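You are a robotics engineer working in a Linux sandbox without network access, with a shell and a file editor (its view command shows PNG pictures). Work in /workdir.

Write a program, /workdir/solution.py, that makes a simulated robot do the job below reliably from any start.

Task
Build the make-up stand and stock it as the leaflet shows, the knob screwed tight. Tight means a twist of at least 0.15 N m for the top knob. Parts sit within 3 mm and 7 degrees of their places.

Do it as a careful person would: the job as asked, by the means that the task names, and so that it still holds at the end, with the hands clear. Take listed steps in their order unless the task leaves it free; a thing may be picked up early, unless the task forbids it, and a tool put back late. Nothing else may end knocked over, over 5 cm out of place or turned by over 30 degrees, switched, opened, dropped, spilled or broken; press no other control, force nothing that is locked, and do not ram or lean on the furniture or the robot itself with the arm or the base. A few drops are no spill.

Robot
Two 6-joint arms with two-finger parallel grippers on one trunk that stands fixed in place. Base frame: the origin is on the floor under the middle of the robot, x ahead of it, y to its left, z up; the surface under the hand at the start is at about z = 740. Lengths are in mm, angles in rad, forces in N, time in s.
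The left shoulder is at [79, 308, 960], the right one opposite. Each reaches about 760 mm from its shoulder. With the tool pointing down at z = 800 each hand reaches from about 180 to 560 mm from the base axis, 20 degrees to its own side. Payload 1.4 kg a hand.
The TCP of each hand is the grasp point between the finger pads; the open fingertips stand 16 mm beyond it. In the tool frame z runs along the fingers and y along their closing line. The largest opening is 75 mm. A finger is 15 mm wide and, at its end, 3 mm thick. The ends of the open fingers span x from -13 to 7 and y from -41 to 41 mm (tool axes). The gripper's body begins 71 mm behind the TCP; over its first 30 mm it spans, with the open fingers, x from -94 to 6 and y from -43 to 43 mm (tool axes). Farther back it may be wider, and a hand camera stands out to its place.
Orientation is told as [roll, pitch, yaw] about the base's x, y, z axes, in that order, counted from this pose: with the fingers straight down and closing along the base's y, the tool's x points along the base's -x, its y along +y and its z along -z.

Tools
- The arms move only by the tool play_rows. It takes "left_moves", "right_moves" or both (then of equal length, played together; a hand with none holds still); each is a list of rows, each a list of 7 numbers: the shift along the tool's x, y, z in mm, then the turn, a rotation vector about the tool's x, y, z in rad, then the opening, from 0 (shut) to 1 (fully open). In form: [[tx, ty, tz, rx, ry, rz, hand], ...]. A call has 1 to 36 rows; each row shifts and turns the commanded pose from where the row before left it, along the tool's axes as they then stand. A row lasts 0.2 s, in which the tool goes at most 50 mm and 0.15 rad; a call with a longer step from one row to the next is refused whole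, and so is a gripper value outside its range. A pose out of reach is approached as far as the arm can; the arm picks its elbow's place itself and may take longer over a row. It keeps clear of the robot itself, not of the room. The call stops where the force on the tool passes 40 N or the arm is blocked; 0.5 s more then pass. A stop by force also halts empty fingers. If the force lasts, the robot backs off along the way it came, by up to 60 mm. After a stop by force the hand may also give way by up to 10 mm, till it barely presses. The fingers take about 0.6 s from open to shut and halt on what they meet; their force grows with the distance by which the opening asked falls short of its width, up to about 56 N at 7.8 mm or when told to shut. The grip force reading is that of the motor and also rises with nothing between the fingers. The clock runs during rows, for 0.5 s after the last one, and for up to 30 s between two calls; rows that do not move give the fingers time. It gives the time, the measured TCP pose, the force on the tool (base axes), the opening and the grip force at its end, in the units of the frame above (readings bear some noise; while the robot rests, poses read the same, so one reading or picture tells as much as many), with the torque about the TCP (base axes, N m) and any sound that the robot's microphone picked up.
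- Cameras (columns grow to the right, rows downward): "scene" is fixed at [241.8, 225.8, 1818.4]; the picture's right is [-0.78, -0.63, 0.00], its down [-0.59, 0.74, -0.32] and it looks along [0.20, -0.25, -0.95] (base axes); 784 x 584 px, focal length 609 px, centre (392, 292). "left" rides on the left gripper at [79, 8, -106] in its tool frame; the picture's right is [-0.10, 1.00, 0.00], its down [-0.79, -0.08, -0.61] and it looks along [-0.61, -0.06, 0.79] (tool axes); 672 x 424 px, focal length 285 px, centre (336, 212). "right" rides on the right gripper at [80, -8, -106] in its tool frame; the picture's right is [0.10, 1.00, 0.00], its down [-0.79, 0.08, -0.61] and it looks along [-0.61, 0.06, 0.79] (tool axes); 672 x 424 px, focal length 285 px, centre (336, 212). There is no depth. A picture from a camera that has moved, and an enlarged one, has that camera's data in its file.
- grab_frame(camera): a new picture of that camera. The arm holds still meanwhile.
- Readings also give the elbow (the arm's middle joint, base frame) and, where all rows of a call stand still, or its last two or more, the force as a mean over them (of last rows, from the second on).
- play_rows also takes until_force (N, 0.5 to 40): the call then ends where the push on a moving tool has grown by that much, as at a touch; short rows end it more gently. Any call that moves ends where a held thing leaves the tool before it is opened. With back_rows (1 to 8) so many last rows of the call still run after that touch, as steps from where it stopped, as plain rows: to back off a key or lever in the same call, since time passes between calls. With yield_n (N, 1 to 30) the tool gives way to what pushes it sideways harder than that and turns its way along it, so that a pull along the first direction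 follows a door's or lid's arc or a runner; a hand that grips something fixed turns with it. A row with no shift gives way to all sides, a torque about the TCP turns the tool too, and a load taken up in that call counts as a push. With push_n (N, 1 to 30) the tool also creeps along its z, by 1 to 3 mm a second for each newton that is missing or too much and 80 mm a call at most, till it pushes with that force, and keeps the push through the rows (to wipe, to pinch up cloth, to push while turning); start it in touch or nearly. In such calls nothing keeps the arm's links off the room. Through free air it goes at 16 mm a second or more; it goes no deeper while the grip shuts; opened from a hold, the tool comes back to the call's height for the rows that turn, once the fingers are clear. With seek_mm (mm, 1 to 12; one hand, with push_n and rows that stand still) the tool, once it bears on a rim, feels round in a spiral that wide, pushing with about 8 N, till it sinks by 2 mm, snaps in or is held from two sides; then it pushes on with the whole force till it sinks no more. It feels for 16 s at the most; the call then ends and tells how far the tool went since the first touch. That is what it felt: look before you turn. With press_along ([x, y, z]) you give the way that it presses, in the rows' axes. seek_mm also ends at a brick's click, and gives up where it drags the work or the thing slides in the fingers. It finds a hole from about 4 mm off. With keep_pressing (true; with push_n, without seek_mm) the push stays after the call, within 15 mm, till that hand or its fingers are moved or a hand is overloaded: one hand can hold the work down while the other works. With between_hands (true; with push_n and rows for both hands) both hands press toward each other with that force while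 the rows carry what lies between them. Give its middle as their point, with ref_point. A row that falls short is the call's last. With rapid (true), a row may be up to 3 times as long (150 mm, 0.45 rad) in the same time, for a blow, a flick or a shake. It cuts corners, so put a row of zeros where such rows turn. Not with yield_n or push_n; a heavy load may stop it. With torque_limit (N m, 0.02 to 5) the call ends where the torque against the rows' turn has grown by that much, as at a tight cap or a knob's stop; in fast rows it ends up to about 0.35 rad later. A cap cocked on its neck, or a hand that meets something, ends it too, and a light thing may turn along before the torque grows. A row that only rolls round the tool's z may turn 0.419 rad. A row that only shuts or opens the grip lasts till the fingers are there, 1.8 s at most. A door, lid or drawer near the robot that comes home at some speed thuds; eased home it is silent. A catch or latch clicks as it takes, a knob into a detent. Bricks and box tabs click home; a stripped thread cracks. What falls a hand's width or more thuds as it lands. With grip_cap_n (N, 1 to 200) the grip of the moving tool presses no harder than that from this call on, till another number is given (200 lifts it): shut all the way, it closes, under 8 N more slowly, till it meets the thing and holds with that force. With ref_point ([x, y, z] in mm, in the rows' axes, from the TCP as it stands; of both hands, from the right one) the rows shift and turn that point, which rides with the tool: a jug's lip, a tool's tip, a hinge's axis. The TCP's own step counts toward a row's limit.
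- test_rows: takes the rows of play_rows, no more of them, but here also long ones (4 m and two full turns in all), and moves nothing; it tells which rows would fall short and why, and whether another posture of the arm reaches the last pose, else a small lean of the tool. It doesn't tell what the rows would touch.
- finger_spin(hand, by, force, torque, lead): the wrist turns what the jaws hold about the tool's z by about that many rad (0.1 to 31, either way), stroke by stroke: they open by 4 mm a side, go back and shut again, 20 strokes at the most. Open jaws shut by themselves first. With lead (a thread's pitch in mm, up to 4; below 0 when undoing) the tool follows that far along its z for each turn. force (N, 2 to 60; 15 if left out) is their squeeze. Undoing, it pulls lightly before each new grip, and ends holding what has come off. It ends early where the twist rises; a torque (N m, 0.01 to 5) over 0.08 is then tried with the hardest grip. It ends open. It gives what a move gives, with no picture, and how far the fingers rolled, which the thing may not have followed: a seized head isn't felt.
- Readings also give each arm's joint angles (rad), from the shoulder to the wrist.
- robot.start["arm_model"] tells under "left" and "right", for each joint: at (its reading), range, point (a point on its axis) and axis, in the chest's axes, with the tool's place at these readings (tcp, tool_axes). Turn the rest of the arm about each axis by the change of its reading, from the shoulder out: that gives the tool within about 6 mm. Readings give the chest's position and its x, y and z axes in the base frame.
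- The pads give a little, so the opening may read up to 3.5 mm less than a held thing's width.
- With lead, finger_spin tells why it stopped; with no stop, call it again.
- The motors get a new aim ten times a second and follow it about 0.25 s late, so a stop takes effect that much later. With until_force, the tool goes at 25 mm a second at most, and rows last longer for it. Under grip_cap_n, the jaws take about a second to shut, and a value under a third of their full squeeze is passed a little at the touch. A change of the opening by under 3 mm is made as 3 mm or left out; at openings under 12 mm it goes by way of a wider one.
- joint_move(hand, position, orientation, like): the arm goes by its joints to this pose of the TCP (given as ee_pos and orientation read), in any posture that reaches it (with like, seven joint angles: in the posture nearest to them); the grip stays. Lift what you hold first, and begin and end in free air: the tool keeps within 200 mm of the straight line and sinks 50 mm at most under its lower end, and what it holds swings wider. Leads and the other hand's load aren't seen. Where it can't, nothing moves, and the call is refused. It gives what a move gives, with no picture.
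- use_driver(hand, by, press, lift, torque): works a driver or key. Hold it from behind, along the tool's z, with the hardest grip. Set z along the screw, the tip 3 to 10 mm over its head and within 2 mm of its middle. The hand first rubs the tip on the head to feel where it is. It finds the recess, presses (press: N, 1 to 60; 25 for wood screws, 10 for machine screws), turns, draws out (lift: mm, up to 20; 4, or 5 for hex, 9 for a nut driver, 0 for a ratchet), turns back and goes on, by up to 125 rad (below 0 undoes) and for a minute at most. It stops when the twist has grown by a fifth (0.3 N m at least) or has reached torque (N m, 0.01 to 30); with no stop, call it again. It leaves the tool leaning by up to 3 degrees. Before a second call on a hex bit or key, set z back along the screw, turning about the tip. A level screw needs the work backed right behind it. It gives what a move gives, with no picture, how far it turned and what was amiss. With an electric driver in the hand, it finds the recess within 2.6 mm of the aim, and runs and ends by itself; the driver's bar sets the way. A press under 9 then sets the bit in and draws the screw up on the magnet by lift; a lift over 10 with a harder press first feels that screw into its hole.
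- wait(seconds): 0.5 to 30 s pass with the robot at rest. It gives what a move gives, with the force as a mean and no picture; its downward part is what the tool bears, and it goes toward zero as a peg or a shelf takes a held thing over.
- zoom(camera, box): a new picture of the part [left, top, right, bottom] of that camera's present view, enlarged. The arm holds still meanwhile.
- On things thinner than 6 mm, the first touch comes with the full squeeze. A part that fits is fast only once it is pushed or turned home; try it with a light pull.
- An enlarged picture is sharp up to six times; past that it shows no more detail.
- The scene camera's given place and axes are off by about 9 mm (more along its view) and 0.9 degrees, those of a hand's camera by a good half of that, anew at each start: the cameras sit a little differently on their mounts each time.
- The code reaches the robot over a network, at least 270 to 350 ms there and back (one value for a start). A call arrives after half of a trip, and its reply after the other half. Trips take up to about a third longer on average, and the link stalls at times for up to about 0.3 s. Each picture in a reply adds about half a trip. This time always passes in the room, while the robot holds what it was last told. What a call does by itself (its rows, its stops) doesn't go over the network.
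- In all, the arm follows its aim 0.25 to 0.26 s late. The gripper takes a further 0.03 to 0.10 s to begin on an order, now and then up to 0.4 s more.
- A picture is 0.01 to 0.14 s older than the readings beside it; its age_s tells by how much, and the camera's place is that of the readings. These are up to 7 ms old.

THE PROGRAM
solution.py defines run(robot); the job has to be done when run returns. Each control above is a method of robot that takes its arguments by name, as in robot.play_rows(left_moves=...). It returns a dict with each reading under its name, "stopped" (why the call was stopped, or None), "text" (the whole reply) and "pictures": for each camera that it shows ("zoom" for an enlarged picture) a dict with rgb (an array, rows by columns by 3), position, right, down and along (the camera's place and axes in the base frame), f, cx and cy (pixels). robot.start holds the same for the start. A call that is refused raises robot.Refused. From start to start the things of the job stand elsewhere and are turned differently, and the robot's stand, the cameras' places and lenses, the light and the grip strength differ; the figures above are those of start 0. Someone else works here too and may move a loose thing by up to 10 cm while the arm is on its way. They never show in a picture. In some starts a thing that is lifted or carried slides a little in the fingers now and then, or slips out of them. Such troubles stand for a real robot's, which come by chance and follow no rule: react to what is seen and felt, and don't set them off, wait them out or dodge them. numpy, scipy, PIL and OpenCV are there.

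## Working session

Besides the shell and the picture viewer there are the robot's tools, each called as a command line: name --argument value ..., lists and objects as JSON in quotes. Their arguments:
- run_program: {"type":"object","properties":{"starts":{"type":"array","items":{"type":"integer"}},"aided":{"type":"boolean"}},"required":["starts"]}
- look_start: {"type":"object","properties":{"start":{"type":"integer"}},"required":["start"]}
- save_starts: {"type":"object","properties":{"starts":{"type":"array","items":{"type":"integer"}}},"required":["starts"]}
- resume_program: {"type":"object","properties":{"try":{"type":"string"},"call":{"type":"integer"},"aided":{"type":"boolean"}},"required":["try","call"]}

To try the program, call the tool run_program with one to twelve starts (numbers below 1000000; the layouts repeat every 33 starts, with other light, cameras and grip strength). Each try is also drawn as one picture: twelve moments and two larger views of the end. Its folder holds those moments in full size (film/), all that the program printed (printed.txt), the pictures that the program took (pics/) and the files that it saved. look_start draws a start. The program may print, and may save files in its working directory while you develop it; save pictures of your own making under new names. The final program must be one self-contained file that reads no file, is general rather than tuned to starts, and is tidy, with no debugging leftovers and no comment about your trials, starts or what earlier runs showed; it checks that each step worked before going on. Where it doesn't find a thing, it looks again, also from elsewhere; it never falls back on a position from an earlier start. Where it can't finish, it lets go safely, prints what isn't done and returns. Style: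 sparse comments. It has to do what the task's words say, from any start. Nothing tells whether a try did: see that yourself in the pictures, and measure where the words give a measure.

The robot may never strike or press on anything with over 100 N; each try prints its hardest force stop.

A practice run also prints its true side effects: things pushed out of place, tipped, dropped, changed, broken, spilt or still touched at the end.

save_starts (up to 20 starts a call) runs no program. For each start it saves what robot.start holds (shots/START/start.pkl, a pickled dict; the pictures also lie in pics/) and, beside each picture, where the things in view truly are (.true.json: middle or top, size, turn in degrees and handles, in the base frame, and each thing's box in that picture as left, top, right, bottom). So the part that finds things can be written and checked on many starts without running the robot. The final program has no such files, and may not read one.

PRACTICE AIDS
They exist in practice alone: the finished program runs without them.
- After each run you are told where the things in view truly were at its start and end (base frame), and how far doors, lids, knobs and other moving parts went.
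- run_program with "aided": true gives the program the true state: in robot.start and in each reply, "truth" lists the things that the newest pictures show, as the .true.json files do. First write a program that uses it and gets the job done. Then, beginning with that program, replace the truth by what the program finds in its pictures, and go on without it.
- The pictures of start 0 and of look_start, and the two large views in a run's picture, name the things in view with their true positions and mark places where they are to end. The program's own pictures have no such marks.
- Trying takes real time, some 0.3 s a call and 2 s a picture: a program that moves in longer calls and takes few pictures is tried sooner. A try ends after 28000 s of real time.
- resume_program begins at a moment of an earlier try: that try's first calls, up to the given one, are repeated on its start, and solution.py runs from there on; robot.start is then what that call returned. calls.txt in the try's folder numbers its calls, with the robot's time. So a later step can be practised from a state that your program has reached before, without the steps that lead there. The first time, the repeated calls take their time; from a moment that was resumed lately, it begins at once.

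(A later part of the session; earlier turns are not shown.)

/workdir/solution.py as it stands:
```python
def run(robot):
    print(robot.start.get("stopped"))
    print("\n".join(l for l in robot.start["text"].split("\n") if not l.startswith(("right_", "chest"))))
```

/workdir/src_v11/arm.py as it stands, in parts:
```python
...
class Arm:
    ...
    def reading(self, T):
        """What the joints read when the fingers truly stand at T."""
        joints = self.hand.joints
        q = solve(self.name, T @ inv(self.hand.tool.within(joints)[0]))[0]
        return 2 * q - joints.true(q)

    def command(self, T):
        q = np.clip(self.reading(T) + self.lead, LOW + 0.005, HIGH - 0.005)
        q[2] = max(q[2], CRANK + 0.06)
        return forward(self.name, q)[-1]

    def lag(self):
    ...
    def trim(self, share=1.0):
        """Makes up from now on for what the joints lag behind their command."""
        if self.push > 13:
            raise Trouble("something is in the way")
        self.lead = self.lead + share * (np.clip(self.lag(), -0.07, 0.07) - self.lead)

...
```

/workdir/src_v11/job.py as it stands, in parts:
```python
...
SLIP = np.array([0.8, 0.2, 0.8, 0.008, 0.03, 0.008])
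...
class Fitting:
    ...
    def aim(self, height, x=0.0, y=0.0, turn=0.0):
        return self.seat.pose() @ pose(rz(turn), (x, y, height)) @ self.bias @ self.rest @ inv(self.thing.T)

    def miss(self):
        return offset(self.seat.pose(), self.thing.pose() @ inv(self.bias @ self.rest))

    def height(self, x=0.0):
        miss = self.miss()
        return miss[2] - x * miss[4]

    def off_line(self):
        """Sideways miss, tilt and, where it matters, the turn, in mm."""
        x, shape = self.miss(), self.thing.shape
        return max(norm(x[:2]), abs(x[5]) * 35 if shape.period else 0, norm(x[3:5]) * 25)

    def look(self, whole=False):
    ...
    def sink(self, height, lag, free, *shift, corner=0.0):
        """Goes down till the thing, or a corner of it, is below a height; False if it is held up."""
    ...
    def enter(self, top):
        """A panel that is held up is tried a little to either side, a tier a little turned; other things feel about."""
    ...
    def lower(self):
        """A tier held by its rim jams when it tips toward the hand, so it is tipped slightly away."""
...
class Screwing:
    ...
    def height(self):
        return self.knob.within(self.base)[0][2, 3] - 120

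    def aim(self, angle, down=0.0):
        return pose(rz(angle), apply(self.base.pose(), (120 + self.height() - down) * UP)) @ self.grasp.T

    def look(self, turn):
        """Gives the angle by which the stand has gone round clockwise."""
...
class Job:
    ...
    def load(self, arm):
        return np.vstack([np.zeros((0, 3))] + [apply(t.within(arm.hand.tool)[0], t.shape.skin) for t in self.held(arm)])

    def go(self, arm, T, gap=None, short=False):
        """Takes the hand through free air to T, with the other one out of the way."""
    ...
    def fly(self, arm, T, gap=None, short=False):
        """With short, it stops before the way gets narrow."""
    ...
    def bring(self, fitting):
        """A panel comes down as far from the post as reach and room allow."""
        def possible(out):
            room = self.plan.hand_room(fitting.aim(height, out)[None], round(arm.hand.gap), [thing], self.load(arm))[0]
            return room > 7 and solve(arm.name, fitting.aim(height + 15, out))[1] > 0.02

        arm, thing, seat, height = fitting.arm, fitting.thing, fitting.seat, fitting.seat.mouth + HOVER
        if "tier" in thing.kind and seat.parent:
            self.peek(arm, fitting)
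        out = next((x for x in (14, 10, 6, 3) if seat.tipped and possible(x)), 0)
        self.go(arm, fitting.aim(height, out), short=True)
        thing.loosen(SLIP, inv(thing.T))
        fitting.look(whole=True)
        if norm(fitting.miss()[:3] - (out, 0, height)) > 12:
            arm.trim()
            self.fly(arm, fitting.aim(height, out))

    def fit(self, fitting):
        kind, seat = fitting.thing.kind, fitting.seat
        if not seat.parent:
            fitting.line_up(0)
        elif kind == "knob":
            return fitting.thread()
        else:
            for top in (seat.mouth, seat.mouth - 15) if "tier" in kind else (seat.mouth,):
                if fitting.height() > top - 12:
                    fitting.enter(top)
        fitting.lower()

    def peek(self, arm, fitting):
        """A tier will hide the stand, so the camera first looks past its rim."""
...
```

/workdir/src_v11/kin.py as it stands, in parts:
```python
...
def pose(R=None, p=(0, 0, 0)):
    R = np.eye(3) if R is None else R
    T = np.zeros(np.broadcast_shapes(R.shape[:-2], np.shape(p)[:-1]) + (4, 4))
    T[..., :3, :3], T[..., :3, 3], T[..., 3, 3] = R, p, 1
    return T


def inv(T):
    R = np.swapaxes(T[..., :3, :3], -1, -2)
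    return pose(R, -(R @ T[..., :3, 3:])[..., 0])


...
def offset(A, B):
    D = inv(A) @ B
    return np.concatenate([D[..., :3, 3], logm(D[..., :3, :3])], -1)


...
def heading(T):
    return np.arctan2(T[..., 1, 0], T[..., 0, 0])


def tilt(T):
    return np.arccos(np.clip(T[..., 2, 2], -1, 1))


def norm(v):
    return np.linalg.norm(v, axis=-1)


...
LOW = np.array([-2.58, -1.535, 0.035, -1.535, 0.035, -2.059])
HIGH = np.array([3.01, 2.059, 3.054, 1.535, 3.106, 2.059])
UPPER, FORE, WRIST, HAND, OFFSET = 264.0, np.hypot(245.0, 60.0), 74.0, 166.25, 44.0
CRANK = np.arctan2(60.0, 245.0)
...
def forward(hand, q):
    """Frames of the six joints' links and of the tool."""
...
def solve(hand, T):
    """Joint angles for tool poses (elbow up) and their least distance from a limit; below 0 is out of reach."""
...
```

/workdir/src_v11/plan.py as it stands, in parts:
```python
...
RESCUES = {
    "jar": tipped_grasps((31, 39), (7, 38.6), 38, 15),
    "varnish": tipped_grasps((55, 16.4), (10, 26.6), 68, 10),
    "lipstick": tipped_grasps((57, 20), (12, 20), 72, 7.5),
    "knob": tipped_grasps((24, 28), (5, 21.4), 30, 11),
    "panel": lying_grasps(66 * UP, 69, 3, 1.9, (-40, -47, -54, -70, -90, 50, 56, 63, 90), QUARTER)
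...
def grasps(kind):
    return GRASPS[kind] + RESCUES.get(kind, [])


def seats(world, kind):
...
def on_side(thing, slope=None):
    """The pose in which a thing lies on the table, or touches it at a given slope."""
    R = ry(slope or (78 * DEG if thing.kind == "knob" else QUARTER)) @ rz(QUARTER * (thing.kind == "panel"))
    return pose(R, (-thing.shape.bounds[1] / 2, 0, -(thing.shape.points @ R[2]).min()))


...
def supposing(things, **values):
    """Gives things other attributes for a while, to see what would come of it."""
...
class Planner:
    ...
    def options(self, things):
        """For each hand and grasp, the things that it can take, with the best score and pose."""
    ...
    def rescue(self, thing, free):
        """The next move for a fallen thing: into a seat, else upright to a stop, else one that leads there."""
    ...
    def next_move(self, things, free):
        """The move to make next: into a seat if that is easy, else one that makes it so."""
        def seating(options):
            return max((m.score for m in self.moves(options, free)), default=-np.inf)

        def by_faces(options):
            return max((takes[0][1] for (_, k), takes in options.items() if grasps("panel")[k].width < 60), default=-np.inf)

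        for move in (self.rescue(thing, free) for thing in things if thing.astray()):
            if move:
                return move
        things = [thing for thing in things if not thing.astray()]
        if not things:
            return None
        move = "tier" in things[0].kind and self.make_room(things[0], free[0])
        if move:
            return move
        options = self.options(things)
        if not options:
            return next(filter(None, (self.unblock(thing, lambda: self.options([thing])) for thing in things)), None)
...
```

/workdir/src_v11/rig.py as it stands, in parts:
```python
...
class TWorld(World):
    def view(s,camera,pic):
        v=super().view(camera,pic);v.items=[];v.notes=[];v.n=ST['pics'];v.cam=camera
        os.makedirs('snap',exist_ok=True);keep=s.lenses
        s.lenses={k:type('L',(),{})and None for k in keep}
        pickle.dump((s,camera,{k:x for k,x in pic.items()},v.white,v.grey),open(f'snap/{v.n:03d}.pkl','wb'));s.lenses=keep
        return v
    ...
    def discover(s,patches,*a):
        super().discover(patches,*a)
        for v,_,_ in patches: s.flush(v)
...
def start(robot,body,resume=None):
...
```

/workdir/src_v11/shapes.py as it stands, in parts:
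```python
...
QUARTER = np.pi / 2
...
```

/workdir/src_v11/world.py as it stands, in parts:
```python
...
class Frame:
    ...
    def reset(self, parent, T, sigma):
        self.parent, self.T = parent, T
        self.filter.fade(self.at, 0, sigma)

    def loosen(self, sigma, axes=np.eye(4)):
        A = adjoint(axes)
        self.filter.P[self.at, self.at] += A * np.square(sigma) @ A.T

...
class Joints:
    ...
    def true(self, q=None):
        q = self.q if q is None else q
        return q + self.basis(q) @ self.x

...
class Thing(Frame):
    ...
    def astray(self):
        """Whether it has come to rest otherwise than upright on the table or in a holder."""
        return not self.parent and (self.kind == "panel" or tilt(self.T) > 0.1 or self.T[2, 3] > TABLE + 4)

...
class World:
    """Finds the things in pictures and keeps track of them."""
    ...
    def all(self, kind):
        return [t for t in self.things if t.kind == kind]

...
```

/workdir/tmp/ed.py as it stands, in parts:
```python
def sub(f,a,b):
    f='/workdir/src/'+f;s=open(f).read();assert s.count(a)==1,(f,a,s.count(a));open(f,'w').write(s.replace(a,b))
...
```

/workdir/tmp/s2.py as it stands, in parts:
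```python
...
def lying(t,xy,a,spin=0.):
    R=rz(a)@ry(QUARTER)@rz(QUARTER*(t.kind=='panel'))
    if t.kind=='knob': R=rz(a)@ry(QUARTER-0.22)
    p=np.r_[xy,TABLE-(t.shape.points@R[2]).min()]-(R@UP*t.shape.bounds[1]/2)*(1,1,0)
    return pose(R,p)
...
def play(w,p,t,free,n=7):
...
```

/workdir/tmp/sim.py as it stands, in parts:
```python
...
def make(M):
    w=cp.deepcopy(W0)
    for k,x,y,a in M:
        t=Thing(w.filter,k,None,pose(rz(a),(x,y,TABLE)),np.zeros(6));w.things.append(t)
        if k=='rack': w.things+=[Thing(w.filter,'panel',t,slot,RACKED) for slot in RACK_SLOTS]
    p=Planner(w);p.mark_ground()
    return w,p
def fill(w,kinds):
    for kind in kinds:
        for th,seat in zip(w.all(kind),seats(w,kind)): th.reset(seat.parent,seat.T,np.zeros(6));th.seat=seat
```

View /workdir/tmp/m.png

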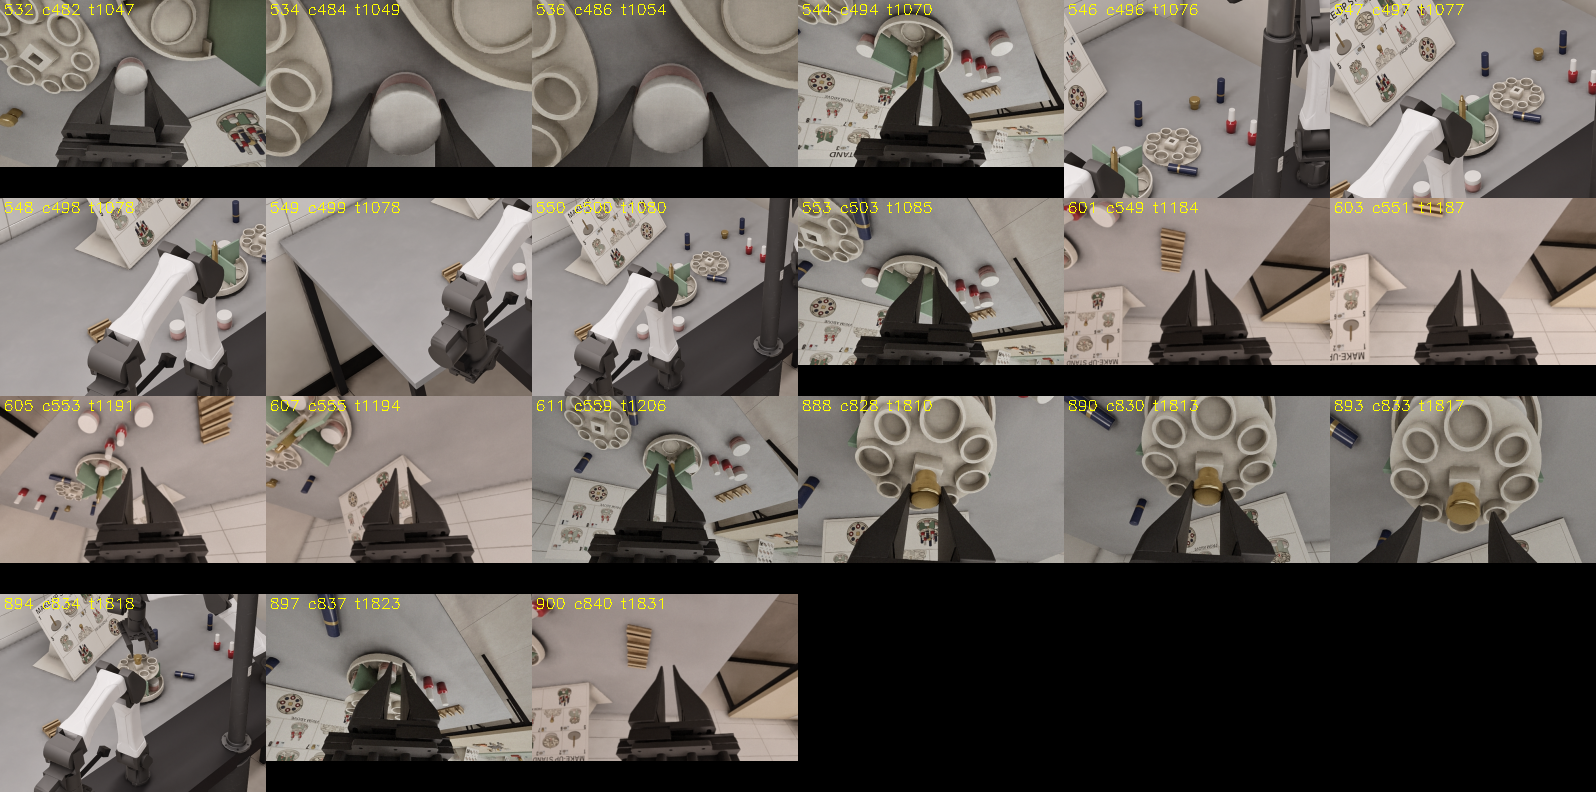

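```bash
cd /workdir; cat > tmp/e1.py <<'E'
from ed import *
sub('arm.py','''        q = np.clip(self.reading(T) + self.lead, LOW + 0.005, HIGH - 0.005)
        q[2] = max(q[2], CRANK + 0.06)
        return forward(self.name, q)[-1]
''','''        """The elbow stays a little bent; shoulder and wrist make up for that, so the tool falls short but doesn't sink."""
        q = self.reading(T) + self.lead
        q[1:4] += max(CRANK + 0.06 - q[2], 0) * np.array([-FORE, UPPER + FORE, -UPPER]) / (UPPER + FORE)
        return forward(self.name, np.clip(q, LOW + 0.005, HIGH - 0.005))[-1]
''')
sub('job.py','''        out = next((x for x in (14, 10, 6, 3) if seat.tipped and possible(x)), 0)
        self.go(arm, fitting.aim(height, out), short=True)
        thing.loosen(SLIP, inv(thing.T))
        fitting.look(whole=True)
        if norm(fitting.miss()[:3] - (out, 0, height)) > 12:
            arm.trim()
            self.fly(arm, fitting.aim(height, out))
''','''        self.go(arm, fitting.aim(height, outward()), short=True)
        thing.loosen(SLIP, inv(thing.T))
        fitting.look(whole=True)
        if norm(fitting.miss()[:3] - (outward(), 0, height)) > 12:
            arm.trim()
            self.fly(arm, fitting.aim(height, outward()))
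''')
sub('job.py','''solve(arm.name, fitting.aim(height + 15, out))[1] > 0.02

''','''solve(arm.name, fitting.aim(height + 15, out))[1] > 0.02

        def outward():
            return next((x for x in (14, 10, 6, 3) if seat.tipped and possible(x)), 0)

''')
sub('job.py','''        else:
            for top in (seat.mouth, seat.mouth - 15) if "tier" in kind else (seat.mouth,):
                if fitting.height() > top - 12:
                    fitting.enter(top)
        fitting.lower()
''','''        elif "tier" in kind:
            for top in (seat.mouth, seat.mouth - 15):
                if fitting.height() > top - 12 or fitting.off_line() > 12:
                    fitting.enter(top)
        else:
            fitting.enter(seat.mouth)
        fitting.lower()
''')
E
python tmp/e1.py; python - <<'E'
import sys;sys.path.insert(0,'/workdir/src')
from kin import *
np.set_printoptions(precision=1,suppress=True)
for q2 in (.24,.18,.12):
    q=np.array([.82,1.32,q2,1.24,1.27,-.76]);c=q.copy();c[1:4]+=max(CRANK+.06-q2,0)*np.array([-FORE,UPPER+FORE,-UPPER])/(UPPER+FORE)
    print(offset(forward('left',q)[-1],forward('left',c)[-1])*[1,1,1,57,57,57])
E
cat > tmp/v4.py <<'E'
from sim import *
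import json,glob
def pic(f):
    j=json.load(open(f[:-3]+'json'));j['rgb']=cv2.imread(f)[...,::-1].copy();return j
class R2: start=pickle.load(open('/workdir/shots/27/start.pkl','rb'))
w=World(R2());v=w.view('scene',pic('/workdir/runs/044_start27/pics/006_scene.png'));w.discover([(v,(540,-350),(850,350))],['leaflet'])
L=w.one('leaflet').pose();print(L[:3,3],np.degrees(heading(L)))
M=[('leaflet',*L[:2,3],heading(L))];NM={'night cream jar':'jar','nail varnish bottle':'varnish','navy lipstick':'lipstick','top knob':'knob','stand foot':'base','divider rack':'rack','large tier':'large tier','small tier':'small tier'}
for c in('scene','left','right'):
    for x in json.load(open(f'/workdir/shots/27/pics/000_{c}.true.json'))['things']:
        k=NM.get(x['name'])
        if k and all(np.hypot(m[1]-x['centre'][0],m[2]-x['centre'][1])>20 for m in M if m[0]==k): M.append((k,*x['centre'][:2],np.radians(x.get('turn',x.get('turn_deg',0)) or 0)))
print([(m[0],round(m[1]),round(m[2])) for m in M],x);pickle.dump(M,open('/workdir/tmp/lay27.pkl','wb'))
E
python tmp/v4.py; python tmp/v1.py 044_start27 all 20 75 1 6
```

```text
[ 0.2 -0.2 -0.  -0.   0.  -0. ]
[-0.  0. -0.  0.  0. -0.]
[-0.5  0.5  0.1 -0.  -0.  -0. ]
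[733.   5. 740.] 4.980029505565877
[('leaflet', 733, 5), ('large tier', 507, 158), ('small tier', 567, -239), ('jar', 759, 314), ('varnish', 639, -46), ('lipstick', 742, -275), ('jar', 399, -218), ('varnish', 484, -387), ('lipstick', 444, -66), ('jar', 410, 13), ('varnish', 426, -398), ('lipstick', 683, -415), ('jar', 378, -74)] {'name': 'night cream jar', 'centre': [378.0, -74.0, 759.0], 'size': [39.0, 39.0, 38.0], 'yaw': 166.0, 'tilt': 0, 'foot_top_z': [740.0, 778.0], 'box': [449, 152, 485, 187]}
247 247 19 [22, 25, 26, 27, 31, 34, 39, 41, 44, 50, 51, 54, 56, 62, 65, 68, 71, 72, 75]
```

View /workdir/tmp/m.png

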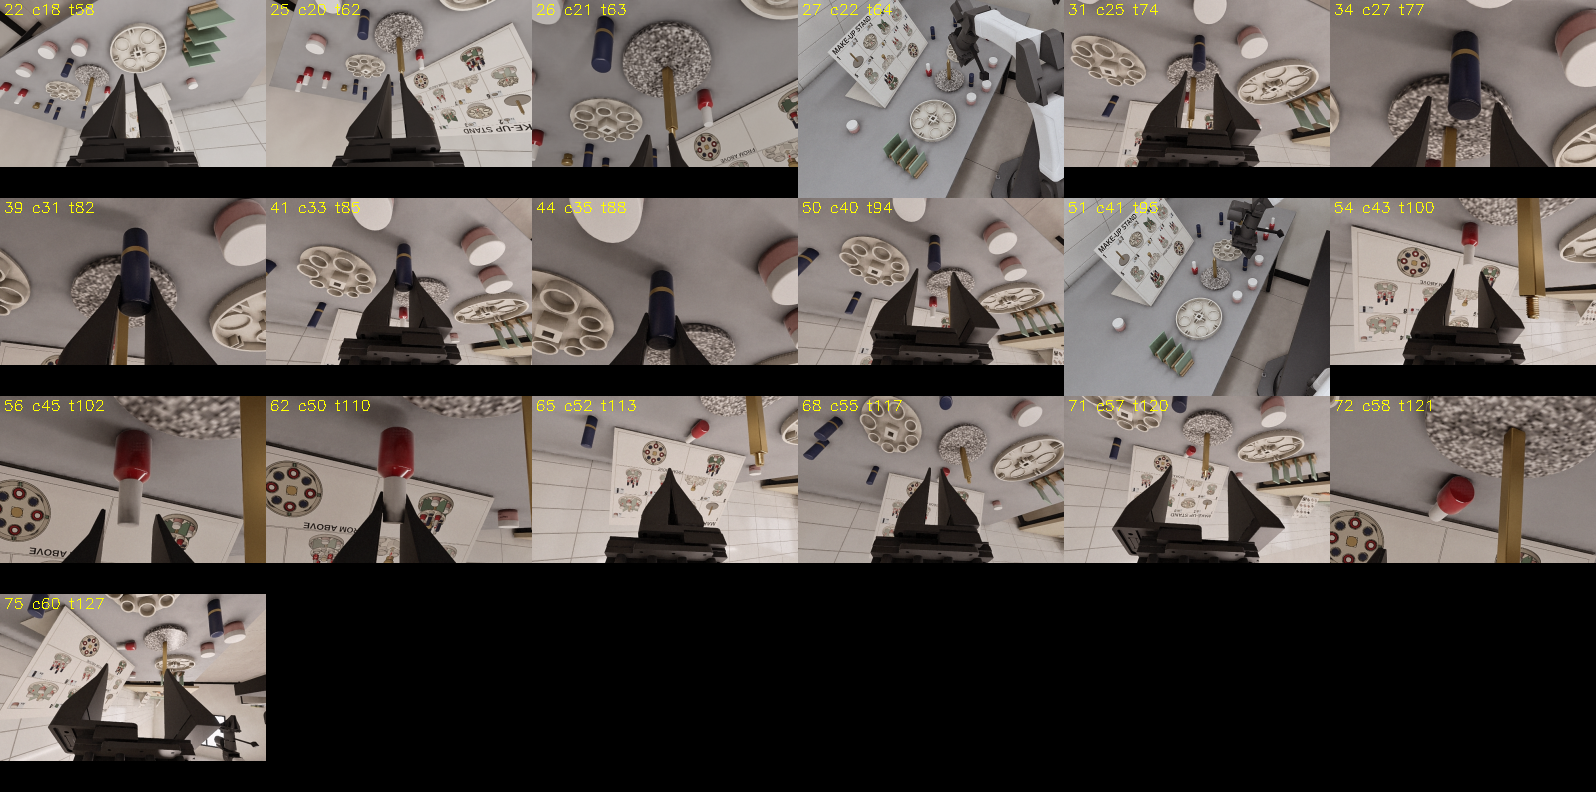

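```bash
cd /workdir; cat > tmp/v5.py <<'E'
from s2 import *
M=pickle.load(open('/workdir/tmp/lay27.pkl','rb'))
def world(xy,a,kind='varnish'):
    N=[m for m in M if m[0] in('leaflet','large tier','small tier','jar')]+[('base',429,-26,0.),('knob',500,-300,0),('rack',515,333,-101*DEG+QUARTER)]
    N+=[('varnish',639,-46,0),('varnish',484,-387,0),('varnish',426,-398,0),('varnish',380,-390,0)]+[('lipstick',x,y,0) for x,y in((742,-275),(444,-157),(683,-415),(600,-367))]
    w,p=make(N);fill(w,ORDER[:5]);free=seats(w,'varnish');ts=w.all('varnish')
    for th in ts[1:]:
        seat=free.pop();th.reset(seat.parent,seat.T,np.zeros(6));th.seat=seat
    t=ts[0];t.T=lying(t,xy,a*DEG);return w,p,t,free
if __name__=='__main__':
  G=grasps('varnish');lab=lambda ks:[(n[0],k,round(np.degrees(np.pi-tilt(G[k].T))),round(G[k].T[2,3])) for n,k in sorted(ks)]
  for a in (-15,0,10):
    w,p,t,free=world((671,-45),a);print(a,'options',lab(p.options([t])))
    with supposing(w.all('leaflet'),lost=True): print('  no leaflet',lab(p.options([t])))
    with supposing([o for o in w.things if o is not t],lost=True): print('  alone',lab(p.options([t])))
    print(' ',play(w,p,t,free))
E
OMP_NUM_THREADS=1 python tmp/v5.py; sed -n '/^def leaflet/,/^def /p' src/shapes.py
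```

```text
-15 options []
  no leaflet []
  alone [('l', 27, 140, 3), ('r', 23, 138, 50), ('r', 27, 140, 3)]
  (False, [])
0 options []
  no leaflet []
  alone [('l', 27, 140, 3), ('r', 23, 138, 50), ('r', 27, 140, 3)]
  (False, [])
10 options [('r', 23, 138, 50)]
  no leaflet [('r', 23, 138, 50)]
  alone [('l', 27, 140, 3), ('r', 23, 138, 50), ('r', 27, 140, 3)]
  (True, ['b', 'F'])
def leaflet():
    s = Shape("light", 1, 2 * np.pi)
    R = ry(0.455)
    s.box(R @ (10, 0, 152), (10, 208, 156), R)
    s.line((0, -270, 0), (0, 270, 0), -R[:, 2], 40)
    s.ink("light", 0)
    for side in (-1, 1):
        s.line(R @ (0, side * 204, -30), R @ (0, side * 204, 330), (0, side, 0), 25)
    return s


SHAPES = {"large tier": large_tier(), "small tier": small_tier(), "base": base(), "jar": jar(), "varnish": varnish(),
          "lipstick": lipstick(), "knob": knob(), "panel": panel(), "rack": rack(), "leaflet": leaflet()}

# One finger, along the tool's z: thickness, and x of the back edge. The front edge stays near x = 7.
FINGER_Z = np.array([-66, -50, -40, -30, -22, -15, -8, 0, 7, 13, 16.0])
FINGER_THICK = np.array([26, 20.56, 16.54, 12.47, 9.21, 6.36, 5.08, 3.75, 2.55, 1.6, 1.5])
FINGER_BACK = np.array([-94, -64, -51, -42.4, -36, -30.4, -24.8, -18.45, -12.3, -7, -4.0])


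def finger_outline(gap):
```

```bash
cd /workdir; cat tmp/s5.py; cat > tmp/e1.py <<'E'
from ed import *
sub('plan.py','''        for move in (self.rescue(thing, free) for thing in things if thing.astray()):
            if move:
                return move
''','''        # Other things that have fallen are stood up before a tier goes on, while the stand can still be moved out of the way.
        early = [t for t in self.world.things if "tier" in things[0].kind and t.kind in RESCUES and not t.lost]
        for move in (self.rescue(thing, free if thing in things else []) for thing in things + early if thing.astray()):
            if move:
                return move
''')
E
python tmp/e1.py; cat > tmp/v6.py <<'E'
from s2 import *
M=pickle.load(open('/workdir/tmp/lay27.pkl','rb'))
def whole(w,p):
    o=[]
    for kind in ORDER:
        S=seats(w,kind);n=0
        while 1:
            free=[s for s in S if all(t.seat is not s for t in w.things)]
            if not free: break
            n+=1
            for p.daring in(0,10,20):
                m=p.next_move([t for t in w.all(kind) if t.seat is None],free)
                if m: break
            if not m or n>14: return False,o+[kind+'?']
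            t=m.thing;bed=tilt(m.seat.rest)>1;t.parent,t.T=m.seat.parent,m.seat.T@(on_side(t) if bed else m.seat.rest)
            if m.seat in S: t.seat=m.seat
            o.append(t.kind[:2]+('' if t.seat else '_b' if bed else '_u%.0f,%.0f'%tuple(t.pose()[:2,3]))+'!'*bool(p.daring))
    return True,o
if __name__=='__main__':
  for a in map(float,sys.argv[1:]):
    N=[m for m in M if m[0] in('leaflet','large tier','small tier','jar')]+[('base',545,-48,0.3),('knob',560,-390,0),('rack',515,333,-101*DEG)]
    N+=[('varnish',639,-46,0),('varnish',484,-387,0),('varnish',426,-398,0),('varnish',400,-320,0)]+[('lipstick',x,y,0) for x,y in((742,-275),(444,-157),(683,-415),(600,-367))]
    w,p=make(N);t=w.all('varnish')[0];t.T=lying(t,(671,-45),a*DEG);t0=time.time()
    ok,o=whole(w,p);print(a,ok,' '.join(o),'%.0fs'%(time.time()-t0),flush=True)
E
export OMP_NUM_THREADS=1; (python tmp/v6.py -12 > tmp/b.txt 2>&1 & python tmp/v6.py 0; wait); cat tmp/b.txt
```

```text
from sim import *
def whole(M,verbose=True):
    w,p=make(M);o=[];bad=False
    for kind in ORDER:
        free=seats(w,kind);todo=w.all(kind);oo=[]
        while todo:
            for p.daring in(0,10,20):
                m=p.next_move(todo,free) if len(oo)<14 else None
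                if m: break
            if p.daring: oo.append('!')
            if m and not any(m.seat is f for f in free):
                m.thing.parent,m.thing.T=m.seat.parent,m.seat.T
                oo.append(f"S{m.seat.T[0,3]:.0f},{m.seat.T[1,3]:.0f}" if m.thing.kind=='base' else f"R{m.thing.kind[0]}");continue
            if m: th,seat=m.thing,m.seat;oo.append(f"{m.score:.0f}")
            else: th,seat=todo[0],free[0];oo.append(('X' if p.options([th]) else 'P')+str(th.middle()[:2]));bad=True
            th.reset(seat.parent,seat.T,np.zeros(6));th.seat=seat;todo.remove(th);free=[f for f in free if f is not seat]
        if kind=='knob':
            n=max(len(p.sweep(w.one('knob'),n,g)) for n in SIDE for g in GRASPS['knob']);oo.append(f'sw{n}');bad|=n<8
        o.append(' '.join(oo))
    return bad,' | '.join(o)
GOOD=[0,1,2,5,8,9,11,14,15,18,19,3,4,6,10,16]
def random_layout(seed):
    g=np.random.default_rng(seed);big=('leaflet','base','large tier','small tier','rack')
    M=[];s=GOOD[g.integers(len(GOOD))];d=g.normal(0,12,2)
    for m in LAY[s]:
        if m[0] in big and all(m[0]!=x[0] for x in M): M.append((m[0],m[1]+d[0],m[2]+d[1],m[3]+(g.uniform(0,6) if 'tier' in m[0] or m[0]=='base' else g.normal(0,.1))))
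    w,p=make(M);b=w.one('base').T[:2,3];pool={}
    for L in GOOD:
        o=[m for m in LAY[L] if m[0]=='base'][0]
        for m in LAY[L]: pool.setdefault(m[0],[]).append((m[1]-o[1],m[2]-o[2]))
    for kind in('jar','varnish','lipstick','knob'):
        for _ in range(COUNTS[kind]):
            while 1:
                xy=b+pool[kind][g.integers(len(pool[kind]))]+g.normal(0,25,2);P=np.r_[xy,TABLE]
                if xy[0]>b[0]-165 and min(norm((P-shoulder(n))[:2]) for n in SIDE)<712 and p.openness(P[None],[])[0]>SHAPES[kind].bounds[0]+24: break
            M.append((kind,*xy,0.));w.things.append(Thing(w.filter,kind,None,pose(None,P),np.zeros(6)))
    return s,M
if __name__=='__main__' and sys.argv[1]=='r':
    for seed in range(int(sys.argv[2]),int(sys.argv[3])):
        t=time.time();s,M=random_layout(seed);print(seed,f'L{s}',*whole(M),'%.0fs'%(time.time()-t),flush=True)
elif __name__=='__main__':
    for s in map(int,sys.argv[1:]):
        t=time.time();print(s,*whole(LAY[s]),'%.0fs'%(time.time()-t),flush=True)
0.0 True la pa pa ba_u510,80 pa pa ja ja ja ba_u435,-20 ja_u470,140 ja ba_u460,55 va_b va_b va_u500,230 sm kn va va va va li li li li 121s
-12.0 True la pa pa ba_u510,80 pa pa ja ja ja ba_u435,-20 ja_u470,140 ja ba_u460,80 va_b va_u410,-70 sm kn va va va va li li li li 104s
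```

```bash
cd /workdir; python tmp/build.py && cp -r src src_v12 && cp solution.py tmp/built_v12.py; ls runs | sed 's/.*start//' | sort -nu | tr '\n' ' '; cd /tmp && OMP_NUM_THREADS=1 python - <<'E'
import importlib.util,builtins,symtable
src=open('/workdir/solution.py').read()
spec=importlib.util.spec_from_file_location('sol','/workdir/solution.py');m=importlib.util.module_from_spec(spec);spec.loader.exec_module(m)
def walk(t):
    for s in t.get_symbols():
        if s.is_global() and s.is_referenced() and not hasattr(m,s.get_name()) and not hasattr(builtins,s.get_name()): print('undefined',t.get_name(),s.get_name())
    for c in t.get_children(): walk(c)
walk(symtable.symtable(src,'s','exec'));print('ok')
E
cd /workdir; rm -rf runs/044_start2[1345689]/pics runs/044_start3[01]/pics
```

```text
dups []
2658 lines; long: []
0 1 2 3 4 5 6 7 8 9 10 11 12 13 14 15 16 17 18 19 20 21 22 23 24 25 26 27 28 29 30 31 33 34 35 36 37 38 39 40 41 42 43 44 45 46 47 48 49 50 51 52 53 66 67 68 70 71 73 74 75 76 77 78 79 80 81 83 84 85 104 137 170 undefined top x
undefined top y
undefined top z
undefined top k
undefined top a
undefined top g
undefined top leans
undefined top h
undefined top pull
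undefined top rise
undefined top out
ok
```

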